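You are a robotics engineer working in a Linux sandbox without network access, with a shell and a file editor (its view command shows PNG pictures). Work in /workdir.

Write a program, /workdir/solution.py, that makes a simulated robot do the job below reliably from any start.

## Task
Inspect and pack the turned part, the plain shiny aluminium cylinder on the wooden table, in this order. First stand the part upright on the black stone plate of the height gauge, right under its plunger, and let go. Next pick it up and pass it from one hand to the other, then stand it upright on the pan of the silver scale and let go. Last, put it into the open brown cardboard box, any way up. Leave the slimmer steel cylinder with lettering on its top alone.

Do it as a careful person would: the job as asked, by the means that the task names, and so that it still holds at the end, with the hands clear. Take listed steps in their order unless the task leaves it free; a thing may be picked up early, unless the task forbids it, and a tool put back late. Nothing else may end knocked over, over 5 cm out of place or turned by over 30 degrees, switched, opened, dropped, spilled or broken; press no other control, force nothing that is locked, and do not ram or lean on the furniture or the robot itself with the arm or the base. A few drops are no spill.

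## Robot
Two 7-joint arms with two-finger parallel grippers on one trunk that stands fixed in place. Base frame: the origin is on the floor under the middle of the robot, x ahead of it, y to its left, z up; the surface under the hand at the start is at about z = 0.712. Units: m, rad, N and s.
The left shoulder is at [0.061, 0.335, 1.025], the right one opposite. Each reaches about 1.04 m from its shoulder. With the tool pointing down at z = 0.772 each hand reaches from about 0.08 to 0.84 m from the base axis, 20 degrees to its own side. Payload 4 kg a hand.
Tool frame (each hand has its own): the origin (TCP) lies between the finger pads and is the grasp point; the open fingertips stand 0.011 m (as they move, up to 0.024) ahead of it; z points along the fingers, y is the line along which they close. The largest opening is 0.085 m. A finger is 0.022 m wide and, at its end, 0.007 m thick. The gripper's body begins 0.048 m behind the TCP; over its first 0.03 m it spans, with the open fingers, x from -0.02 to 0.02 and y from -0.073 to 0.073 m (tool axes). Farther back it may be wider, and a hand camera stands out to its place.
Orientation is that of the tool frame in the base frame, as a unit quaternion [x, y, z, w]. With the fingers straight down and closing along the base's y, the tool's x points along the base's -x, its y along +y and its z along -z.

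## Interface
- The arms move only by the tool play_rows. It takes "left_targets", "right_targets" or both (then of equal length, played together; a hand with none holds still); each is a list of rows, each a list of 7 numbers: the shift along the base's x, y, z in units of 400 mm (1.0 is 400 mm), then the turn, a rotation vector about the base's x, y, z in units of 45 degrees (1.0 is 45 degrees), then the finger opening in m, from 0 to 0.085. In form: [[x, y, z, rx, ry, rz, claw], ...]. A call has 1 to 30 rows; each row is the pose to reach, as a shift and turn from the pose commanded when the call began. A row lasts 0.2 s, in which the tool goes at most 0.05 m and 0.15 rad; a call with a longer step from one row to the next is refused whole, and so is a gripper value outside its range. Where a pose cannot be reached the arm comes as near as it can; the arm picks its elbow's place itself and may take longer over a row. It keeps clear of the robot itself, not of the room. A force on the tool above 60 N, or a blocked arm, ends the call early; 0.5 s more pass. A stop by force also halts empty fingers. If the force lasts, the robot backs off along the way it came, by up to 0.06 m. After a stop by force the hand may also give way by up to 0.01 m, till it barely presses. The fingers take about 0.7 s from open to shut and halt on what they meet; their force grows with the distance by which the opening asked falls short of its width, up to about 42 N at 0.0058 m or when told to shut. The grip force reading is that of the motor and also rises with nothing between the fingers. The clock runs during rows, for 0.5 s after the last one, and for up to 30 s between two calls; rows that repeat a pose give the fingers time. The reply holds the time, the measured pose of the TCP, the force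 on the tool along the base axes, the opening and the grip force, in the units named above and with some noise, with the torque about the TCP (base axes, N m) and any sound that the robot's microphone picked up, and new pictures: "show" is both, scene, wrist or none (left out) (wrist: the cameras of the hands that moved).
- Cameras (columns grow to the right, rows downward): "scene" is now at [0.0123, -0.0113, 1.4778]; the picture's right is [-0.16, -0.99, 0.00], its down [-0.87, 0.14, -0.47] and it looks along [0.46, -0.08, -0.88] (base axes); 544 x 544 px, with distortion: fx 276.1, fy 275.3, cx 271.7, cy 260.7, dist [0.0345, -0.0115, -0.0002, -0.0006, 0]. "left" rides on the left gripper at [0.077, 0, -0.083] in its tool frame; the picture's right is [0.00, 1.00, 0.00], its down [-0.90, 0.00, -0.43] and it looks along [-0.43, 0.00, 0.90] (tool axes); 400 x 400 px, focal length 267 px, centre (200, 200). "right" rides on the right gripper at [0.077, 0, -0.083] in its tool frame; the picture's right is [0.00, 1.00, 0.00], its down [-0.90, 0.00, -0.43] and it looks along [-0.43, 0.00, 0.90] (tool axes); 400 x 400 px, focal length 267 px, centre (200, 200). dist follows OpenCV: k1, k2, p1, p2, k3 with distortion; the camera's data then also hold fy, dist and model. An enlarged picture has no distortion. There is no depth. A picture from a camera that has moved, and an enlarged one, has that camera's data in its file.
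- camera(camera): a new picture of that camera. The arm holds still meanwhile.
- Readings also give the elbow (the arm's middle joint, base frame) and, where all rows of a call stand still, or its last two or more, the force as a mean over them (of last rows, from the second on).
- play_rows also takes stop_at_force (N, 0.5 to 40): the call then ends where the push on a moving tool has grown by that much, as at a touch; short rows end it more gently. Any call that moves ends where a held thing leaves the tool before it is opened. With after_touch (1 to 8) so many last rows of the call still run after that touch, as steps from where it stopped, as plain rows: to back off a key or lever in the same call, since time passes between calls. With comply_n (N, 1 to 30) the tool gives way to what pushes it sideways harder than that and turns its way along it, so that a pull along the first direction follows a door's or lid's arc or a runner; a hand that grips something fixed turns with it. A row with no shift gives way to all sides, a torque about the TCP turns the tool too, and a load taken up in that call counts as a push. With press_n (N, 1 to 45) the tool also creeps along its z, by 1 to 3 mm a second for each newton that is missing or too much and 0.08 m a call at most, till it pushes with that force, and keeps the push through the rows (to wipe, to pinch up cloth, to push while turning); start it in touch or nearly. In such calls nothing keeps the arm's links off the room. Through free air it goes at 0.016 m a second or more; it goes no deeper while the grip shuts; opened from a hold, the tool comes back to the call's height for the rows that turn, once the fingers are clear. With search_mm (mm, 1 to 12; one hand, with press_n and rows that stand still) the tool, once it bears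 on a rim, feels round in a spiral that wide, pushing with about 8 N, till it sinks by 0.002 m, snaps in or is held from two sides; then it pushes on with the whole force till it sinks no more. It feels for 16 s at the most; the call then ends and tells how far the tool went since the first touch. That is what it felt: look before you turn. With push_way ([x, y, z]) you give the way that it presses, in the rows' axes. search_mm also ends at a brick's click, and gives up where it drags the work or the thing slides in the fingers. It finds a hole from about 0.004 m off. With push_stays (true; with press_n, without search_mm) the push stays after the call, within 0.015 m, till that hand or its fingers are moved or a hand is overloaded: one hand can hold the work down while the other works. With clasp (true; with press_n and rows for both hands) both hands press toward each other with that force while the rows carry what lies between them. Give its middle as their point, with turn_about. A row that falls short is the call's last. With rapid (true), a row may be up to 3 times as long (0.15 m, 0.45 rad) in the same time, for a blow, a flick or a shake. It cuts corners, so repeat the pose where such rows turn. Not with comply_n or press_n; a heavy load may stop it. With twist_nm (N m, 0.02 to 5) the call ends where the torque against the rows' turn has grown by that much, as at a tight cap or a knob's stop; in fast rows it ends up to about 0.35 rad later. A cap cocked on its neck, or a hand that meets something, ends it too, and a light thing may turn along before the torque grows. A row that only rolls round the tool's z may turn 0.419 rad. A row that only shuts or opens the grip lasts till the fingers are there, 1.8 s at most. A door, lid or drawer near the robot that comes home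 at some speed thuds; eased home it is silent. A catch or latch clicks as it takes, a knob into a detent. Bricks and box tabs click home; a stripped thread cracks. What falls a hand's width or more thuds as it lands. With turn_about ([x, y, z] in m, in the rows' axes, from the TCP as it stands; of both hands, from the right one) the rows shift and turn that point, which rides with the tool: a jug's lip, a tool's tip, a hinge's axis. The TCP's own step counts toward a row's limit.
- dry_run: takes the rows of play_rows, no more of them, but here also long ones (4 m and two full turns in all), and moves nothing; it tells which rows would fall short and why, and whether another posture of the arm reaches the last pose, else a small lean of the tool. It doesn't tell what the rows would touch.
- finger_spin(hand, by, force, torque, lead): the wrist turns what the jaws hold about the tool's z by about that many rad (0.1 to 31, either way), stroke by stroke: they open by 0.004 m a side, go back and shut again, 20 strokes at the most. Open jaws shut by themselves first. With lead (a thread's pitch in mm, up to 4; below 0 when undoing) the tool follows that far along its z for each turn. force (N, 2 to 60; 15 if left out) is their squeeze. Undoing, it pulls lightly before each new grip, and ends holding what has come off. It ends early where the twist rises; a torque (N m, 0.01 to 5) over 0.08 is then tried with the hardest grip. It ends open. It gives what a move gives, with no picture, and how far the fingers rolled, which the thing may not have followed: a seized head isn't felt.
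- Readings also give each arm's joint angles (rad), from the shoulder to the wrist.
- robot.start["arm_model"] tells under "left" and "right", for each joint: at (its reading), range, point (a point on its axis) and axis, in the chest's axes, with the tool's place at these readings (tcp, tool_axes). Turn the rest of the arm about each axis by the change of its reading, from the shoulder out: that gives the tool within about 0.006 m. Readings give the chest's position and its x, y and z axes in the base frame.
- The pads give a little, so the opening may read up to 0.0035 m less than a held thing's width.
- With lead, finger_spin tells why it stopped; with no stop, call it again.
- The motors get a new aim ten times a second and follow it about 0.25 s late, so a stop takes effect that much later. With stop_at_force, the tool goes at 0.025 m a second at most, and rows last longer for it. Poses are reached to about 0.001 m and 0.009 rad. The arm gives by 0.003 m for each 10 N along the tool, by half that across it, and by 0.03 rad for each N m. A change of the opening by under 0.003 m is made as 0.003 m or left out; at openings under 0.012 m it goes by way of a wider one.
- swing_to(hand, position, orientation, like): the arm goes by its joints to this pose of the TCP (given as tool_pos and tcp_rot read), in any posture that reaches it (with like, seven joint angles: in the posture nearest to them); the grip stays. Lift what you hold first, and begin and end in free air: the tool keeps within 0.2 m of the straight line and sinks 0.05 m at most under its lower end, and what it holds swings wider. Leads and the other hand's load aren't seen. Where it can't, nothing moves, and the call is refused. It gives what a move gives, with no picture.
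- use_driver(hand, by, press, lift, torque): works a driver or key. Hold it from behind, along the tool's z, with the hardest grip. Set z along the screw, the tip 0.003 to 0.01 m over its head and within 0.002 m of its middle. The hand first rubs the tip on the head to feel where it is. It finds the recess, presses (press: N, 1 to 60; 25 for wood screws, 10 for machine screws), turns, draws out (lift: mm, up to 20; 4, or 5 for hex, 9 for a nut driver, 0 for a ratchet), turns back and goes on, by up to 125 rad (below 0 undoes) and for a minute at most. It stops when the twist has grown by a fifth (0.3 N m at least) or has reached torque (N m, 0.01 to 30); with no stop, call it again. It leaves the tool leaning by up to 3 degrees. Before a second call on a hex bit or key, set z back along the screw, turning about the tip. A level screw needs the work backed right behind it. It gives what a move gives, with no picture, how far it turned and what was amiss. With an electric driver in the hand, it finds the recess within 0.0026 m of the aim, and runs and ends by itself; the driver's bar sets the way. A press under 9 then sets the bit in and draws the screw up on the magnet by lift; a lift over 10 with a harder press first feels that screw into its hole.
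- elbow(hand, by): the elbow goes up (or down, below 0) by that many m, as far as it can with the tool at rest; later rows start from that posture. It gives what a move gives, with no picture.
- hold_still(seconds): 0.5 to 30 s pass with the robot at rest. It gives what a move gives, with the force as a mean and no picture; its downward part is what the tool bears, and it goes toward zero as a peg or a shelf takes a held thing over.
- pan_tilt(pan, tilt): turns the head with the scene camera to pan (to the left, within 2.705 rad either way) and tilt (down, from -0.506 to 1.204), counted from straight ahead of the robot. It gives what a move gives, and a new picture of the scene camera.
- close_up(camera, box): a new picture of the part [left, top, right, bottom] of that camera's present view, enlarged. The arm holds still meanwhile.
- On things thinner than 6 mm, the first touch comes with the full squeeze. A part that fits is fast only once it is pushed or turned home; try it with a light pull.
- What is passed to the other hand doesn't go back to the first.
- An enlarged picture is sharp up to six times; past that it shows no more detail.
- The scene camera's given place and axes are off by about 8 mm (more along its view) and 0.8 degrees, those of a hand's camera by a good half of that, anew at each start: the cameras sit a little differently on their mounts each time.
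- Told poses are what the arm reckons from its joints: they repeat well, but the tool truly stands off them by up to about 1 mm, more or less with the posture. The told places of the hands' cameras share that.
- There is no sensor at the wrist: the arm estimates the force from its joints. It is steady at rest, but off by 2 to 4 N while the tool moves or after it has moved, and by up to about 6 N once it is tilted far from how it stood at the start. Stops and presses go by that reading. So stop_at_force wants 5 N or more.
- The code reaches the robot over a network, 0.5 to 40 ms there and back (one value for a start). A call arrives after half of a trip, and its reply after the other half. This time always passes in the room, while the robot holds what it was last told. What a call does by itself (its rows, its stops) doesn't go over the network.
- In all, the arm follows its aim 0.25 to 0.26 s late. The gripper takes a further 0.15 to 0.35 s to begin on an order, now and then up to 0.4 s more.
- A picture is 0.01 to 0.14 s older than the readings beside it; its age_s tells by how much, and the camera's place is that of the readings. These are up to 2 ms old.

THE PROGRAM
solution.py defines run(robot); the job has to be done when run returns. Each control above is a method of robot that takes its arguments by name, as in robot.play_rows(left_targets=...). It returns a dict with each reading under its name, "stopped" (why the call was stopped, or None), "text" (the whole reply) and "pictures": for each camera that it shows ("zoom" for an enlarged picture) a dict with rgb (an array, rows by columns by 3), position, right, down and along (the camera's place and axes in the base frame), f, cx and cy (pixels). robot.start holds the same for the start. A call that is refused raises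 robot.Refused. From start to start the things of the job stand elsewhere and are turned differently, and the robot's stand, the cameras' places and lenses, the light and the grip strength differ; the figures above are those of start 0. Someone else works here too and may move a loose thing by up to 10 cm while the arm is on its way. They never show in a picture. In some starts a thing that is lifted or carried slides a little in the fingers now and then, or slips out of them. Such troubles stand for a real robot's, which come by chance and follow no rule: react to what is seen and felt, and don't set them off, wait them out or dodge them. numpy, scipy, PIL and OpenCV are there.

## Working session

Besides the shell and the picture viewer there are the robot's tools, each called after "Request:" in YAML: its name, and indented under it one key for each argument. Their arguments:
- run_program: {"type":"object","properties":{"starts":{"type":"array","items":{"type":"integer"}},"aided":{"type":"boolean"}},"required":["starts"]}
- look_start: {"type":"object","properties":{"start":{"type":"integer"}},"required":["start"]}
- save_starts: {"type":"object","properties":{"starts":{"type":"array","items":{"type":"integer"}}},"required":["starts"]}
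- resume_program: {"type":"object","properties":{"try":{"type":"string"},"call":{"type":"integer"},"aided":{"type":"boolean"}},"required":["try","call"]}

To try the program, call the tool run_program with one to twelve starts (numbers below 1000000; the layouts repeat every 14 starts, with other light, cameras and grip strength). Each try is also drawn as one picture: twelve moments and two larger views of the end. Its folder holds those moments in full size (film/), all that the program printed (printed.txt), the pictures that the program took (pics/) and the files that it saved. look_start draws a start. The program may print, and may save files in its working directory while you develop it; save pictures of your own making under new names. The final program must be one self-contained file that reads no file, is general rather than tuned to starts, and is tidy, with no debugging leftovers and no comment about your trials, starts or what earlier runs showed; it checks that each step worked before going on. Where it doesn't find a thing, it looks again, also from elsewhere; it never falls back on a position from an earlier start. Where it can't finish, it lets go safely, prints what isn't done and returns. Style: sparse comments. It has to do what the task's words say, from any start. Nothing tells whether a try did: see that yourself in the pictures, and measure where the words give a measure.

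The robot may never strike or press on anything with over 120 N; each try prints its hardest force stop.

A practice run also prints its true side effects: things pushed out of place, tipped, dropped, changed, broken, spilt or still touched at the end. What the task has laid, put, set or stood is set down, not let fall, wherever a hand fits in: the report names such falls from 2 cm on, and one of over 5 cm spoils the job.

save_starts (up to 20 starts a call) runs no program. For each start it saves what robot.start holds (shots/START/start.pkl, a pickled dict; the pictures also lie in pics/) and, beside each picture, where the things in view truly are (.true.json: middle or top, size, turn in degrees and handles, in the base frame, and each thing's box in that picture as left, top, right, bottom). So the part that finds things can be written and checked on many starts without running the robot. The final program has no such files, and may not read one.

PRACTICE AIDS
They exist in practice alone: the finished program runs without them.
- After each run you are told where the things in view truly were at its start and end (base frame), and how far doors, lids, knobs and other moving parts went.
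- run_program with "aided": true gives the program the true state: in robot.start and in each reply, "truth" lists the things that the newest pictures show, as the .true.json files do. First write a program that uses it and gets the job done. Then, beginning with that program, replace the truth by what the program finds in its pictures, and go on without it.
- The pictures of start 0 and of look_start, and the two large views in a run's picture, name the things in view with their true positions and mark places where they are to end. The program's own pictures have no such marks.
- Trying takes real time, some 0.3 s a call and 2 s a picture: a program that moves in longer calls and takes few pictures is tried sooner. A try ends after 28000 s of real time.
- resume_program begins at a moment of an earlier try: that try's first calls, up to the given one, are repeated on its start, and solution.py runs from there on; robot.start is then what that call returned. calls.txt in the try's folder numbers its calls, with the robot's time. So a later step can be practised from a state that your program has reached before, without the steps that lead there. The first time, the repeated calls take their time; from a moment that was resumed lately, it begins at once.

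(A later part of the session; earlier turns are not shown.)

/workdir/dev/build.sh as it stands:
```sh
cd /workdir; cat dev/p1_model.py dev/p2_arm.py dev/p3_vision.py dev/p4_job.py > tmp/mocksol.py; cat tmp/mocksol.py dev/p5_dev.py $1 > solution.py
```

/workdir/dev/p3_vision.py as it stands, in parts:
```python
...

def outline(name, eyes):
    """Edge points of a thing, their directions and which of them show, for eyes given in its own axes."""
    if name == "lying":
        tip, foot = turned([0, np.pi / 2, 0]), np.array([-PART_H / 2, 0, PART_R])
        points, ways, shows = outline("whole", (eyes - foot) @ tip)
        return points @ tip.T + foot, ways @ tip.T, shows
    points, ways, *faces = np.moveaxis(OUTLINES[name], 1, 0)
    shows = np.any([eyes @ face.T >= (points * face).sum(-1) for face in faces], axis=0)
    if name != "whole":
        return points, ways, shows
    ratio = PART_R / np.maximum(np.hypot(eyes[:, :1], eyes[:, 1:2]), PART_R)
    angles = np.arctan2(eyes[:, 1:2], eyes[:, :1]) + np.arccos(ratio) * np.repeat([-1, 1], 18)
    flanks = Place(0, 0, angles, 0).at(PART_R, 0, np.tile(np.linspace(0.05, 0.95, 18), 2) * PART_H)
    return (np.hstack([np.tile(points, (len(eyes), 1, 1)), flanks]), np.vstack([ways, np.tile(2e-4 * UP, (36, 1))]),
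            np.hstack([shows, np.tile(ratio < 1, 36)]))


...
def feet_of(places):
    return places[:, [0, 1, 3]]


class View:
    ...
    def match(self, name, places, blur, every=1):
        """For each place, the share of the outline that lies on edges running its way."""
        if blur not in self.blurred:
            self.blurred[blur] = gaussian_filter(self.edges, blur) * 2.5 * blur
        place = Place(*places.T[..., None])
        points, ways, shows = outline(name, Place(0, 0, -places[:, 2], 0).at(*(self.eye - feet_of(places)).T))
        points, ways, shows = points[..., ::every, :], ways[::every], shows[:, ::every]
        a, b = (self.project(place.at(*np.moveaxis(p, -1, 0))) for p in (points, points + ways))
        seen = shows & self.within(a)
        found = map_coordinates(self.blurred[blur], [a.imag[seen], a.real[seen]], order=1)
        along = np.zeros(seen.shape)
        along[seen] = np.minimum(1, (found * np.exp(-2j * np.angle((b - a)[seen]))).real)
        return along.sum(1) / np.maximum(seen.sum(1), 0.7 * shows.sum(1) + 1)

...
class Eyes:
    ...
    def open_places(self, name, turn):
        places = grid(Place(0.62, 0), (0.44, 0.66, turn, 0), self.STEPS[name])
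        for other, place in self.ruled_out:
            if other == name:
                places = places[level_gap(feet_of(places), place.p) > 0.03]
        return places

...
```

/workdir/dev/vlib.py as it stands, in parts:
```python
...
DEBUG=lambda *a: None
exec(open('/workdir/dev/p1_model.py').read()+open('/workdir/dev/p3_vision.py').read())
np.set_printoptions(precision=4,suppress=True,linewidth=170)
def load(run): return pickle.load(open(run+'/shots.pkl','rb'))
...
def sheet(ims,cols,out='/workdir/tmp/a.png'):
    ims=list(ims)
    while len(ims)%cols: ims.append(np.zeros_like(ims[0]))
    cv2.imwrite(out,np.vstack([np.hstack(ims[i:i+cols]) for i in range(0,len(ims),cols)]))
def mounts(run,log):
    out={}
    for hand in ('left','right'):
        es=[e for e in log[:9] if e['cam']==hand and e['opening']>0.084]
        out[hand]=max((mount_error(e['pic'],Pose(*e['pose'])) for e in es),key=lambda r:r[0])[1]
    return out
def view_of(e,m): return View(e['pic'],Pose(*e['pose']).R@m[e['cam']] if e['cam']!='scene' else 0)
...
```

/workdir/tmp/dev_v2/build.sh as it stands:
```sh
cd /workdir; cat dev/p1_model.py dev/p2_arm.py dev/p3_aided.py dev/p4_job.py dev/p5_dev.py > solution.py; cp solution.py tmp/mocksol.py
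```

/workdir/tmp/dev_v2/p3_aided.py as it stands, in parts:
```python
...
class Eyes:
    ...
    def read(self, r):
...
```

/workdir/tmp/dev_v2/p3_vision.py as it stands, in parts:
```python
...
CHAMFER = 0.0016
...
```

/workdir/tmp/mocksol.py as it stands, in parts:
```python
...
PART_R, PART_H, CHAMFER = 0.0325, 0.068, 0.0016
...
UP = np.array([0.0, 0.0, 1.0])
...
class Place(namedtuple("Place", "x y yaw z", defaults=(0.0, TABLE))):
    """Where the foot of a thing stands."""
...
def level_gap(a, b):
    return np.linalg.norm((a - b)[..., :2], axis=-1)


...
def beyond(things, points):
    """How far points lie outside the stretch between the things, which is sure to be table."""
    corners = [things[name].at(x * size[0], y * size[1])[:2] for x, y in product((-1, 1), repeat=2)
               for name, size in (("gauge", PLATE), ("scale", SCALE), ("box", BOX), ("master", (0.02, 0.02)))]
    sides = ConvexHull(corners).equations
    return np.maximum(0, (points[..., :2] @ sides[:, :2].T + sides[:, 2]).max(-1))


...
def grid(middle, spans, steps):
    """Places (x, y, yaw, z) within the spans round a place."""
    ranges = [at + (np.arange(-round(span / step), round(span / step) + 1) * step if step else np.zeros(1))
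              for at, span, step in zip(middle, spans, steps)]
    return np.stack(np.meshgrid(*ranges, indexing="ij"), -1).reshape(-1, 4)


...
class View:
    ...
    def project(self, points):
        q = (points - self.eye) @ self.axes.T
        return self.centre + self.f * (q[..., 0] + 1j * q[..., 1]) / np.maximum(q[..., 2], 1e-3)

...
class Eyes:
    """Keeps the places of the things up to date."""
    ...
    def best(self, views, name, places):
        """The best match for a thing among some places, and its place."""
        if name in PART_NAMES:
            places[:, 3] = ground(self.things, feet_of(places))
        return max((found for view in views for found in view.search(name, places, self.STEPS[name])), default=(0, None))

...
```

```bash
cd /workdir; sh dev/build.sh; cat > dev/l1.py <<'EOF'
exec(open('/workdir/dev/vlib.py').read())
ims=[]
for run in sorted(glob.glob('/workdir/runs/011_*')):
    log=load(run)
    print(run,len(log),[ (e['tag'],e['cam']) for e in log[-7:]], np.array(log[-1]['true']['part']), log[-1]['true']['tilt'])
    print('   ',open(run+'/printed.txt').read().strip().replace('\n',' | '))
    ws=[e for e in log[-4:] if e['cam']!='scene']
    ims+= [cv2.resize(e['pic']['rgb'][...,::-1],(400,400)) for e in ws[:2]]
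sheet(ims,5)
EOF
python3 dev/l1.py; nproc
```

```text
/workdir/runs/011_start0 18 [('overview', 'scene'), ('overview', 'scene'), ('overview', 'scene'), ('', 'left'), ('', 'left'), ('', 'right'), ('', 'right')] [0.393  0.315  1.5184 0.709 ] (90,)
    DROP gauge -0.02 left at [0.4431 0.2702 0.7706] -> [0.393  0.315  1.5184 0.709 ] (90,)
/workdir/runs/011_start1 18 [('overview', 'scene'), ('overview', 'scene'), ('overview', 'scene'), ('', 'left'), ('', 'left'), ('', 'right'), ('', 'right')] [ 0.65    0.157  -0.0175  0.699 ] (90,)
    DROP gauge -0.008 left at [0.6302 0.2153 0.7698] -> [ 0.65    0.157  -0.0175  0.699 ] (90,)
/workdir/runs/011_start11 18 [('overview', 'scene'), ('overview', 'scene'), ('overview', 'scene'), ('', 'left'), ('', 'left'), ('', 'right'), ('', 'right')] [0.692 0.102 0.    0.709] (90,)
    DROP gauge -0.008 left at [0.692  0.1634 0.7701] -> [0.692 0.102 0.    0.709] (90,)
/workdir/runs/011_start13 18 [('overview', 'scene'), ('overview', 'scene'), ('overview', 'scene'), ('', 'left'), ('', 'left'), ('', 'right'), ('', 'right')] [0.61   0.07   0.0524 0.711 ] (90,)
    DROP gauge -0.02 left at [0.5881 0.1192 0.7696] -> [0.61   0.07   0.0524 0.711 ] (90,)
/workdir/runs/011_start2 18 [('overview', 'scene'), ('overview', 'scene'), ('overview', 'scene'), ('', 'left'), ('', 'left'), ('', 'right'), ('', 'right')] [ 0.45    0.168  -1.5708  0.704 ] (90,)
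    DROP gauge -0.008 left at [0.5092 0.1592 0.7692] -> [ 0.45    0.168  -1.5708  0.704 ] (90,)
/workdir/runs/011_start5 18 [('overview', 'scene'), ('overview', 'scene'), ('overview', 'scene'), ('', 'left'), ('', 'left'), ('', 'right'), ('', 'right')] [ 0.63    0.223  -0.5061  0.702 ] (90,)
    DROP gauge -0.008 left at [0.6621 0.2819 0.7696] -> [ 0.63    0.223  -0.5061  0.702 ] (90,)
/workdir/runs/011_start6 18 [('overview', 'scene'), ('overview', 'scene'), ('overview', 'scene'), ('', 'left'), ('', 'left'), ('', 'right'), ('', 'right')] [0.591 0.141 0.    0.702] (90,)
    DROP gauge -0.02 left at [0.5756 0.1875 0.7692] -> [0.591 0.141 0.    0.702] (90,)
/workdir/runs/011_start7 18 [('overview', 'scene'), ('overview', 'scene'), ('overview', 'scene'), ('', 'left'), ('', 'left'), ('', 'right'), ('', 'right')] [ 0.623  -0.029   0.0349  0.706 ] (90,)
    DROP gauge -0.008 left at [0.6058 0.0277 0.77  ] -> [ 0.623  -0.029   0.0349  0.706 ] (90,)
/workdir/runs/011_start8 43 [('overview/weigh', 'scene'), ('overview/weigh', 'scene'), ('overview/weigh', 'scene'), ('weigh', 'left'), ('weigh', 'left'), ('weigh', 'right'), ('weigh', 'right')] [ 0.715  -0.159  -1.5359  0.702 ] (90,)
    DROP scale -0.008 right at [ 0.7755 -0.1744  0.7516] -> [ 0.715  -0.159  -1.5359  0.702 ] (90,)
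/workdir/runs/011_start9 18 [('overview', 'scene'), ('overview', 'scene'), ('overview', 'scene'), ('', 'left'), ('', 'left'), ('', 'right'), ('', 'right')] [ 0.498   0.092  -1.5708  0.699 ] (90,)
    DROP gauge -0.008 left at [0.5587 0.0648 0.7688] -> [ 0.498   0.092  -1.5708  0.699 ] (90,)
2
```

View /workdir/tmp/a.png

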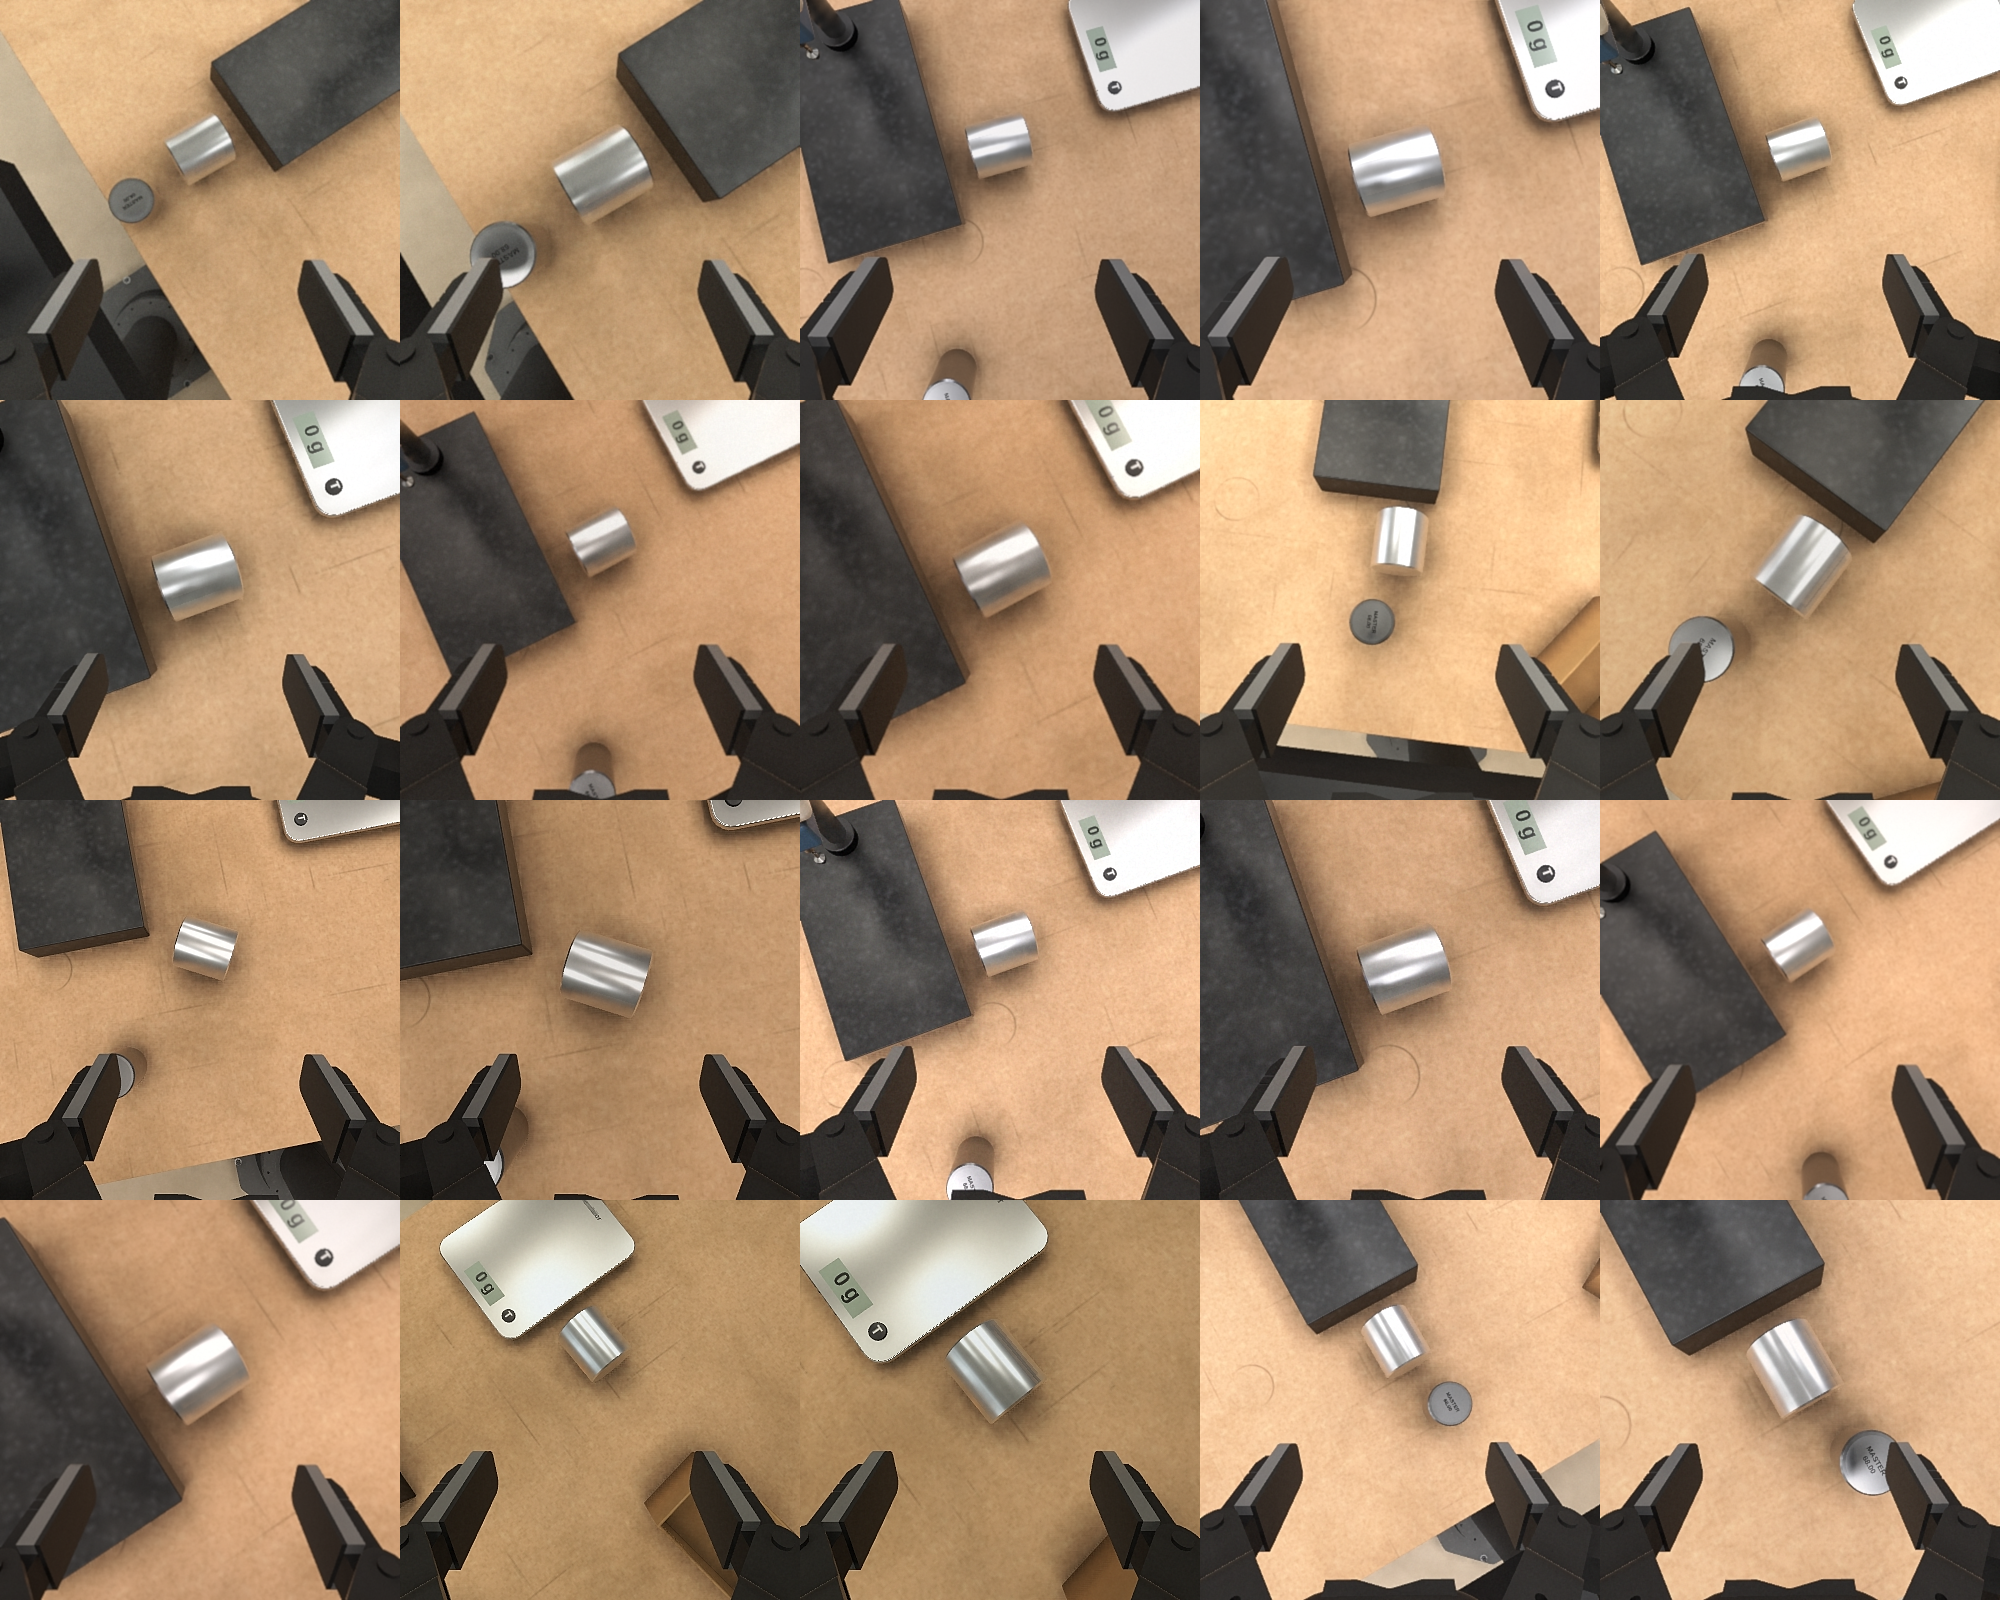

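```bash
cd /workdir; cat > dev/l2.py <<'EOF'
exec(open('/workdir/dev/vlib.py').read())
ims=[]
for run in sorted(glob.glob('/workdir/runs/011_*')):
    log=load(run); m=mounts(run,log)
    for e in log[-4:]:
        v=view_of(e,m); E=Eyes(None); E.things.update({k:Place(*p) for k,p in e['things'].items() if k!='part'})
        tr=Place(*e['true']['part'][:2])
        t=time.time()
        s,p=E.best([v],'lying',grid(tr,(0.13,0.13,np.pi,0),E.STEPS['lying']))
        s2,p2=E.best([v],'part',grid(tr,(0.13,0.13,0,0),E.STEPS['part']))
        print(run[-8:],e['cam'],'lying %.2f'%s,p.p-tr.p,round(np.degrees(p.yaw)),' part %.2f'%s2,p2.p-tr.p,'%.1fs'%(time.time()-t))
        if e is log[-3] or e is log[-1]:
            c=v.project(tr.p+PART_R*UP); x,y=int(c.real),int(c.imag)
            ims.append(cv2.resize(e['pic']['rgb'][y-70:y+70,x-70:x+70,::-1],(400,400),interpolation=cv2.INTER_CUBIC))
sheet(ims,5)
EOF
OMP_NUM_THREADS=1 python3 dev/l2.py
```

```text
1_start0 left lying 0.57 [ 0.0922 -0.0446  0.04  ] -90  part 0.26 [-0.094 -0.023  0.   ] 1.0s
1_start0 left lying 0.55 [-0.0026 -0.0034  0.    ] -3  part 0.19 [-0.002  -0.0065  0.    ] 1.0s
1_start0 right lying 0.50 [ 0.0964 -0.0443  0.04  ] -90  part 0.31 [-0.09  -0.021  0.   ] 1.0s
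1_start0 right lying 0.51 [ 0.0004 -0.0004  0.    ] -3  part 0.21 [-0.0895 -0.0185  0.    ] 1.0s
1_start1 left lying 0.40 [-0.0469  0.096   0.04  ] -180  part 0.19 [-0.033  0.002  0.   ] 1.0s
1_start1 left lying 0.47 [0.0004 0.0011 0.    ] 90  part 0.19 [-0.017   0.0015  0.    ] 1.0s
1_start1 right lying 0.52 [-0.0457  0.09    0.04  ] 181  part 0.23 [-0.0215 -0.003   0.    ] 0.9s
1_start1 right lying 0.53 [0.     0.0008 0.    ] 91  part 0.19 [-0.021 -0.002  0.   ] 0.9s
_start11 left lying 0.44 [-0.0007  0.0008  0.    ] -90  part 0.23 [-0.0095  0.003   0.    ] 1.0s
_start11 left lying 0.54 [-0.0007  0.0004  0.    ] 90  part 0.18 [-0.0185  0.0015  0.    ] 1.1s
_start11 right lying 0.52 [-0.0405  0.0908  0.04  ] -179  part 0.24 [-0.0085 -0.001   0.    ] 1.1s
_start11 right lying 0.59 [-0.0007 -0.0011  0.    ] 90  part 0.20 [-0.017 -0.003  0.   ] 1.1s
_start13 left lying 0.41 [-0.0446  0.0983  0.04  ] 180  part 0.20 [-0.0175 -0.0005  0.    ] 1.0s
_start13 left lying 0.44 [0. 0. 0.] 92  part 0.18 [-0.017  0.     0.   ] 1.0s
_start13 right lying 0.45 [-0.0428  0.0904  0.04  ] -181  part 0.22 [-0.024 -0.007  0.   ] 1.0s
_start13 right lying 0.56 [-0.0008 -0.0019  0.    ] 93  part 0.21 [-0.011  -0.0025  0.    ] 1.0s
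1_start2 left lying 0.53 [-0.0022  0.      0.    ] 0  part 0.23 [-0.1045  0.0285  0.    ] 1.0s
1_start2 left lying 0.39 [ 0.0893 -0.0075  0.04  ] -90  part 0.24 [0.0725 0.0665 0.    ] 1.0s
1_start2 right lying 0.46 [-0.0004  0.0023  0.    ] -1  part 0.26 [-0.0015 -0.013   0.    ] 1.0s
1_start2 right lying 0.51 [0.0007 0.0008 0.    ] 0  part 0.19 [-0.0005 -0.0135  0.    ] 0.9s
1_start5 left lying 0.41 [-0.0158  0.0068  0.    ] -119  part 0.27 [-0.0175  0.0065  0.    ] 1.0s
1_start5 left lying 0.46 [-0.0007 -0.0008  0.    ] -118  part 0.23 [ 0.122  -0.1375  0.    ] 1.0s
1_start5 right lying 0.42 [0.     0.0008 0.    ] 62  part 0.19 [-0.016   0.0055  0.    ] 1.0s
1_start5 right lying 0.45 [-0.0004  0.0004  0.    ] 62  part 0.16 [-0.015  0.005  0.   ] 1.0s
1_start6 left lying 0.45 [-0.0004 -0.0004  0.    ] 90  part 0.20 [-0.0095  0.002   0.    ] 1.1s
1_start6 left lying 0.45 [-0.0004  0.0004  0.    ] 90  part 0.21 [-0.018   0.0015  0.    ] 1.1s
1_start6 right lying 0.52 [-0.0368  0.0881  0.04  ] -179  part 0.23 [-0.011  -0.0015  0.    ] 1.1s
1_start6 right lying 0.58 [-0.0004 -0.0011  0.    ] 90  part 0.20 [-0.011 -0.001  0.   ] 1.1s
1_start7 left lying 0.42 [-0.1155  0.1069  0.    ] 0  part 0.19 [-0.005   0.0015  0.    ] 1.1s
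1_start7 left lying 0.49 [ 0.0008 -0.0011  0.    ] 92  part 0.18 [-0.0165 -0.0005  0.    ] 1.0s
1_start7 right lying 0.52 [-0.0518  0.0934  0.04  ] 181  part 0.24 [-0.0135 -0.      0.    ] 1.0s
1_start7 right lying 0.59 [-0.0004  0.0004  0.    ] 92  part 0.23 [-0.0185 -0.0015  0.    ] 1.0s
1_start8 left lying 0.39 [0.0922 0.051  0.018 ] 90  part 0.20 [ 0.0625 -0.059   0.018 ] 0.9s
1_start8 left lying 0.32 [0.0015 0.0581 0.    ] -90  part 0.20 [ 0.073 -0.067  0.   ] 0.9s
1_start8 right lying 0.34 [0.0007 0.0383 0.    ] -79  part 0.20 [ 0.0665 -0.084   0.    ] 0.9s
1_start8 right lying 0.27 [ 0.0165 -0.0349  0.    ] 105  part 0.20 [ 0.0695 -0.076   0.    ] 0.9s
1_start9 left lying 0.53 [-0.0004  0.0019  0.    ] 0  part 0.26 [-0.0895 -0.014   0.    ] 0.9s
1_start9 left lying 0.53 [-0.0007  0.0011  0.    ] 0  part 0.18 [ 0.0705 -0.029   0.    ] 0.9s
1_start9 right lying 0.47 [ 0.0008 -0.0015  0.    ] 0  part 0.26 [-0.0925 -0.0235  0.    ] 1.0s
1_start9 right lying 0.47 [ 0.     -0.0011  0.    ] -1  part 0.19 [ 0.     -0.0025  0.    ] 1.0s
```

View /workdir/tmp/a.png

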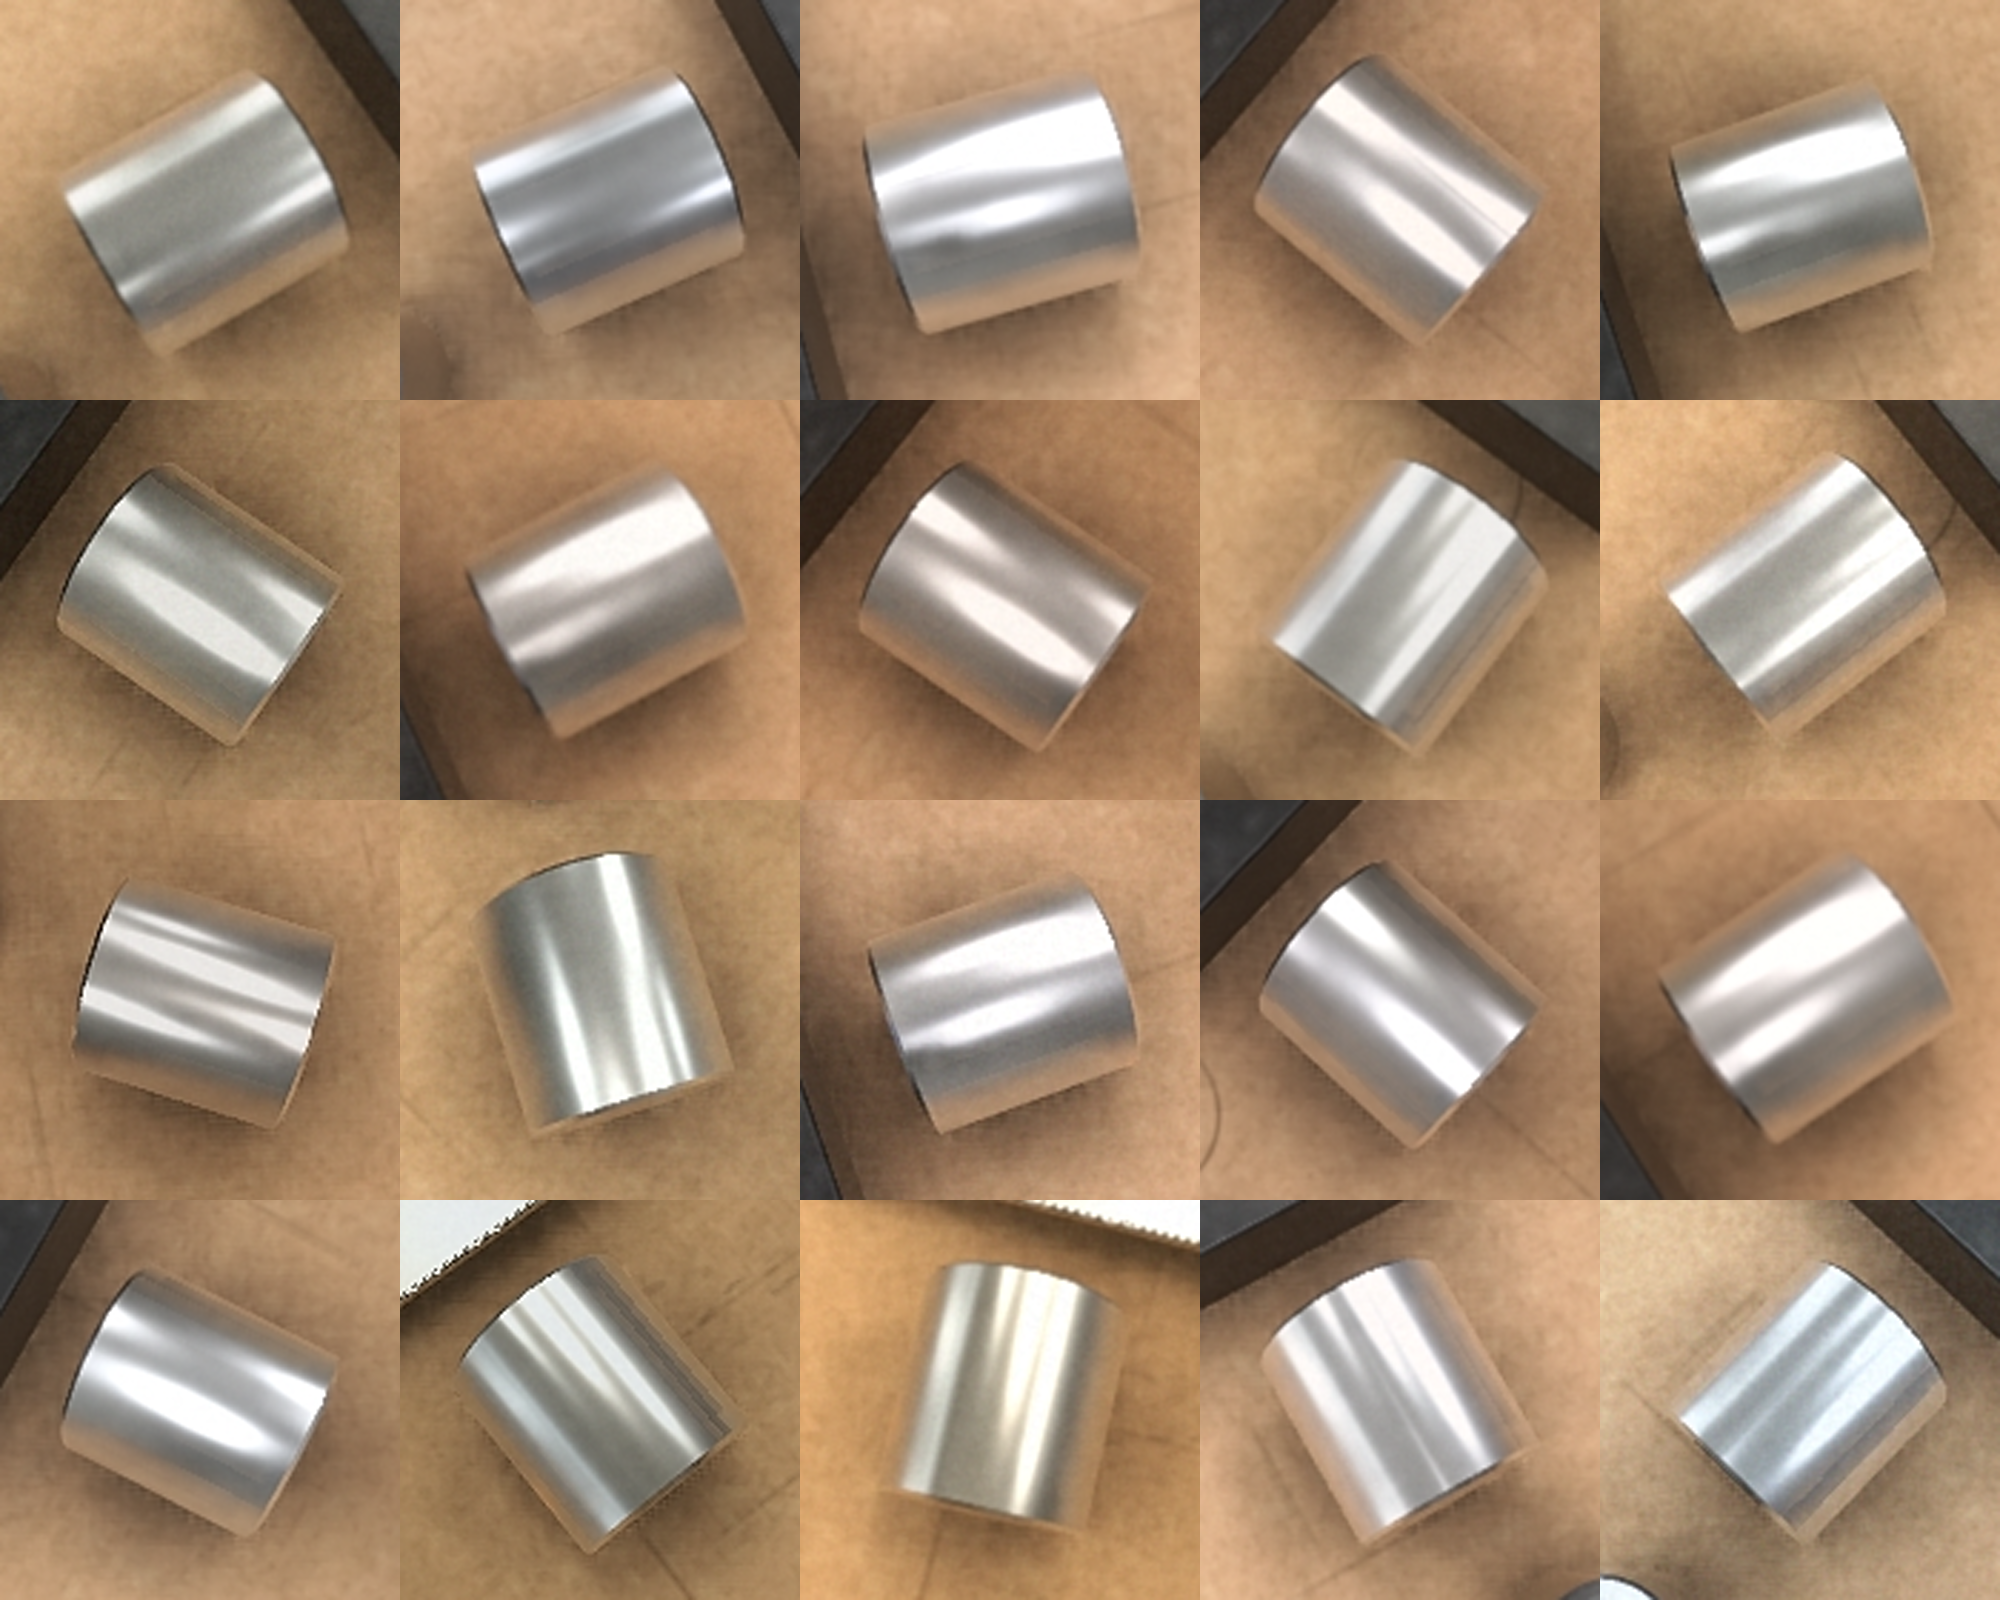

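```bash
cd /workdir; python3 - <<'EOF'
import re
s=open('dev/p3_vision.py').read()
old=s[s.index('def outline(name, eyes):'):s.index('    points, ways, *faces = np.moveaxis')]
new='''def lying_outline(eyes):
    """The lying part shows by its flanks and by the two ends of the band in which it mirrors the ceiling."""
    y, z = eyes[:, 1:2], eyes[:, 2:] - PART_R
    band = np.arctan2(y, z) / 2 + np.tile(np.linspace(-0.8, 0.8, 15), 2)
    flanks = np.arctan2(y, z) + np.arccos(PART_R / np.hypot(y, z)) * np.repeat([-1, 1], 9)
    x = np.r_[np.repeat([-1, 1], 15), np.tile(np.linspace(-0.9, 0.9, 9), 2)] * (PART_H / 2 - CHAMFER)
    angles, on_end = np.hstack([band, flanks]), np.arange(48) < 30
    points, ahead = (np.stack(np.broadcast_arrays(x + 2e-4 * by * ~on_end, PART_R * np.sin(angles + 0.01 * by * on_end),
                                                  PART_R * (1 + np.cos(angles + 0.01 * by * on_end))), -1) for by in (0, 1))
    return points, ahead - points, np.ones(angles.shape, bool)


def outline(name, eyes):
    """Edge points of a thing, their directions and which of them show, for eyes given in its own axes."""
    if name == "lying":
        return lying_outline(eyes)
'''
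s=s.replace(old,new).replace("points[..., ::every, :], ways[::every], shows","points[..., ::every, :], ways[..., ::every, :], shows")
open('dev/p3_vision.py','w').write(s)
EOF
cat > dev/l2.py <<'EOF'
exec(open('/workdir/dev/vlib.py').read())
for run in sorted(glob.glob('/workdir/runs/011_*')):
    log=load(run); m=mounts(run,log)
    for e in log[-4:]:
        v=view_of(e,m); E=Eyes(None); E.things.update({k:Place(*p) for k,p in e['things'].items() if k!='part'})
        tr=Place(*e['true']['part'][:2])
        t=time.time()
        pl=grid(tr,(0.13,0.13,1.6,0),E.STEPS['lying']); 
        s,p=E.best([v],'lying',pl)
        s2,p2=E.best([v],'lying',pl[level_gap(feet_of(pl),tr.p)>0.06])
        print(run[-8:],e['cam'],'lying %.2f'%s,p.p-tr.p,round(np.degrees(p.yaw)),' false %.2f'%s2,p2.p-tr.p,'%.1fs'%(time.time()-t))
    vs=[view_of(e,m) for e in log[-7:-4]]; t=time.time()
    pl=E.open_places('lying',1.6); f=feet_of(pl); pl=pl[(beyond(E.things,f)<0.2)&(level_gap(f,E.things['master'].p)>0.04)]
    s,p=E.best(vs,'lying',pl); s2,p2=E.best(vs,'lying',pl[level_gap(feet_of(pl),tr.p)>0.07])
    pl=E.open_places('part',0); f=feet_of(pl); pl=pl[(beyond(E.things,f)<0.2)&(level_gap(f,E.things['master'].p)>0.04)]
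    s3,p3=E.best(vs,'part',pl)
    print('   SCENE lying %.2f'%s,p.p-tr.p,round(np.degrees(p.yaw)),' false %.2f'%s2,p2.p-tr.p,'part %.2f'%s3,p3.p-tr.p,'%.1fs'%(time.time()-t))
EOF
OMP_NUM_THREADS=1 python3 dev/l2.py
```

```text
1_start0 left lying 0.56 [-0.0026 -0.0097  0.    ] -4  false 0.43 [ 0.0922 -0.0457  0.04  ] 0.4s
1_start0 left lying 0.66 [-0.0019 -0.0034  0.    ] -4  false 0.36 [ 0.0919 -0.0341  0.04  ] 0.4s
1_start0 right lying 0.53 [-0.0004 -0.0079  0.    ] -4  false 0.43 [ 0.096  -0.0461  0.04  ] 0.4s
1_start0 right lying 0.55 [ 0.     -0.0071  0.    ] -4  false 0.38 [ 0.0956 -0.0345  0.04  ] 0.5s
   SCENE lying 0.58 [ 0.0057 -0.0075  0.    ] -4  false 0.54 [ 0.011 -0.621  0.004] part 0.41 [0.4685 0.181  0.    ] 9.1s
1_start1 left lying 0.54 [-0.0004  0.0004  0.    ] 88  false 0.36 [-0.0484  0.096   0.04  ] 0.4s
1_start1 left lying 0.57 [0.0004 0.0004 0.    ] 89  false 0.30 [0.0604 0.0844 0.04  ] 0.4s
1_start1 right lying 0.51 [-0.      0.0004  0.    ] -90  false 0.43 [-0.0465  0.0784  0.04  ] 0.4s
1_start1 right lying 0.62 [0.0004 0.0004 0.    ] 90  false 0.35 [-0.0364  0.0911  0.04  ] 0.4s
   SCENE lying 0.58 [-0.0218  0.008   0.    ] -85  false 0.55 [ 0.3405 -0.385   0.    ] part 0.47 [0.201  0.2735 0.    ] 10.6s
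_start11 left lying 0.60 [-0.0015  0.0015  0.    ] -89  false 0.37 [-0.0427  0.0983  0.04  ] 0.4s
_start11 left lying 0.69 [-0.0007  0.0008  0.    ] -90  false 0.31 [0.0821 0.087  0.04  ] 0.4s
_start11 right lying 0.66 [-0.0015 -0.0011  0.    ] -90  false 0.43 [-0.0409  0.078   0.04  ] 0.4s
_start11 right lying 0.72 [-0.0011 -0.0011  0.    ] 90  false 0.37 [-0.0289  0.0904  0.04  ] 0.4s
   SCENE lying 0.68 [-0.0128  0.012   0.    ] -87  false 0.46 [-0.2205 -0.294   0.004 ] part 0.41 [-0.1435  0.272   0.    ] 9.0s
_start13 left lying 0.43 [-0.0094 -0.0008  0.    ] -90  false 0.40 [-0.0458  0.096   0.04  ] 0.4s
_start13 left lying 0.58 [-0.0004 -0.0008  0.    ] -88  false 0.30 [-0.0356  0.0953  0.04  ] 0.4s
_start13 right lying 0.58 [-0.0011 -0.0026  0.    ] 92  false 0.43 [-0.0435  0.0904  0.04  ] 0.4s
_start13 right lying 0.67 [-0.0008 -0.0023  0.    ] -88  false 0.34 [-0.1042  0.0956  0.    ] 0.4s
   SCENE lying 0.58 [-0.0072  0.0057  0.    ] 93  false 0.55 [ 0.3857 -0.2935  0.    ] part 0.37 [0.236  0.3505 0.    ] 9.4s
1_start2 left lying 0.65 [-0.0022  0.      0.    ] 0  false 0.39 [ 0.0874 -0.0034  0.04  ] 0.4s
1_start2 left lying 0.64 [-0.0019 -0.0015  0.    ] -1  false 0.45 [ 0.0893 -0.0079  0.04  ] 0.4s
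1_start2 right lying 0.58 [-0.0004  0.0023  0.    ] -1  false 0.39 [ 0.093  -0.0142  0.04  ] 0.4s
1_start2 right lying 0.61 [0.0004 0.0008 0.    ] 0  false 0.45 [ 0.0799 -0.0079  0.04  ] 0.4s
   SCENE lying 0.60 [0.0132 0.0015 0.    ] 0  false 0.48 [-0.1503 -0.2393  0.004 ] part 0.46 [0.3725 0.2035 0.    ] 8.5s
1_start5 left lying 0.58 [-0.0015 -0.0015  0.    ] 63  false 0.35 [0.0488 0.0922 0.04  ] 0.4s
1_start5 left lying 0.67 [-0.0007 -0.0008  0.    ] 62  false 0.36 [0.0525 0.087  0.04  ] 0.4s
1_start5 right lying 0.54 [0.     0.0004 0.    ] 61  false 0.32 [0.0506 0.078  0.04  ] 0.4s
1_start5 right lying 0.58 [-0.0008  0.      0.    ] 62  false 0.39 [0.0435 0.0784 0.04  ] 0.4s
   SCENE lying 0.60 [ 0.0012 -0.0108  0.    ] 62  false 0.46 [-0.331 -0.499  0.   ] part 0.33 [0.306 0.353 0.   ] 9.8s
1_start6 left lying 0.58 [-0.0008  0.0004  0.    ] -90  false 0.38 [-0.0424  0.0964  0.04  ] 0.5s
1_start6 left lying 0.61 [-0.0004  0.      0.    ] -90  false 0.31 [0.0806 0.0866 0.04  ] 0.5s
1_start6 right lying 0.60 [ 0.     -0.0015  0.    ] -90  false 0.45 [-0.0371  0.0881  0.04  ] 0.5s
1_start6 right lying 0.63 [-0.0004 -0.0011  0.    ] -91  false 0.38 [-0.0274  0.0885  0.04  ] 0.5s
   SCENE lying 0.59 [-0.0198 -0.0232  0.    ] 95  false 0.43 [ 0.026  -0.1957  0.018 ] part 0.32 [-0.0375 -0.025   0.    ] 10.0s
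1_start7 left lying 0.51 [ 0.0019 -0.0015  0.    ] -89  false 0.45 [-0.0488  0.0975  0.04  ] 0.4s
1_start7 left lying 0.64 [ 0.0008 -0.0011  0.    ] 92  false 0.33 [-0.0428  0.0855  0.04  ] 0.4s
1_start7 right lying 0.55 [-0.0011  0.0004  0.    ] -87  false 0.43 [-0.0525  0.0818  0.04  ] 0.4s
1_start7 right lying 0.64 [-0.0004  0.0004  0.    ] -89  false 0.36 [-0.0405  0.0922  0.04  ] 0.4s
   SCENE lying 0.58 [-0.0158  0.0088  0.    ] -89  false 0.54 [0.2137 0.1738 0.04  ] part 0.38 [0.215  0.3575 0.    ] 9.4s
1_start8 left lying 0.47 [-0.0011  0.0083  0.    ] 5  false 0.43 [0.0922 0.051  0.018 ] 0.4s
1_start8 left lying 0.56 [-0.0007  0.0019  0.    ] 2  false 0.36 [0.0934 0.0405 0.018 ] 0.4s
1_start8 right lying 0.44 [-0.0011 -0.0015  0.    ] 1  false 0.34 [0.0907 0.0326 0.018 ] 0.4s
1_start8 right lying 0.46 [-0.0011 -0.0015  0.    ] 1  false 0.32 [0.0923 0.0281 0.018 ] 0.4s
   SCENE lying 0.49 [-0.2983  0.0247  0.004 ] -79  false 0.49 [-0.2983  0.0247  0.004 ] part 0.36 [0.2825 0.4165 0.04  ] 9.3s
1_start9 left lying 0.66 [-0.0004  0.0019  0.    ] 1  false 0.45 [0.0915 0.0488 0.04  ] 0.4s
1_start9 left lying 0.73 [-0.0004  0.0011  0.    ] 1  false 0.33 [0.0769 0.0375 0.04  ] 0.4s
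1_start9 right lying 0.58 [ 0.0007 -0.0015  0.    ] 0  false 0.44 [ 0.0953 -0.0413  0.04  ] 0.4s
1_start9 right lying 0.67 [-0.0004 -0.0011  0.    ] 0  false 0.39 [ 0.0934 -0.0315  0.04  ] 0.4s
   SCENE lying 0.67 [-0.0002 -0.0155  0.    ] 0  false 0.54 [ 0.4835 -0.2998  0.    ] part 0.33 [0.3895 0.003  0.    ] 9.0s
```

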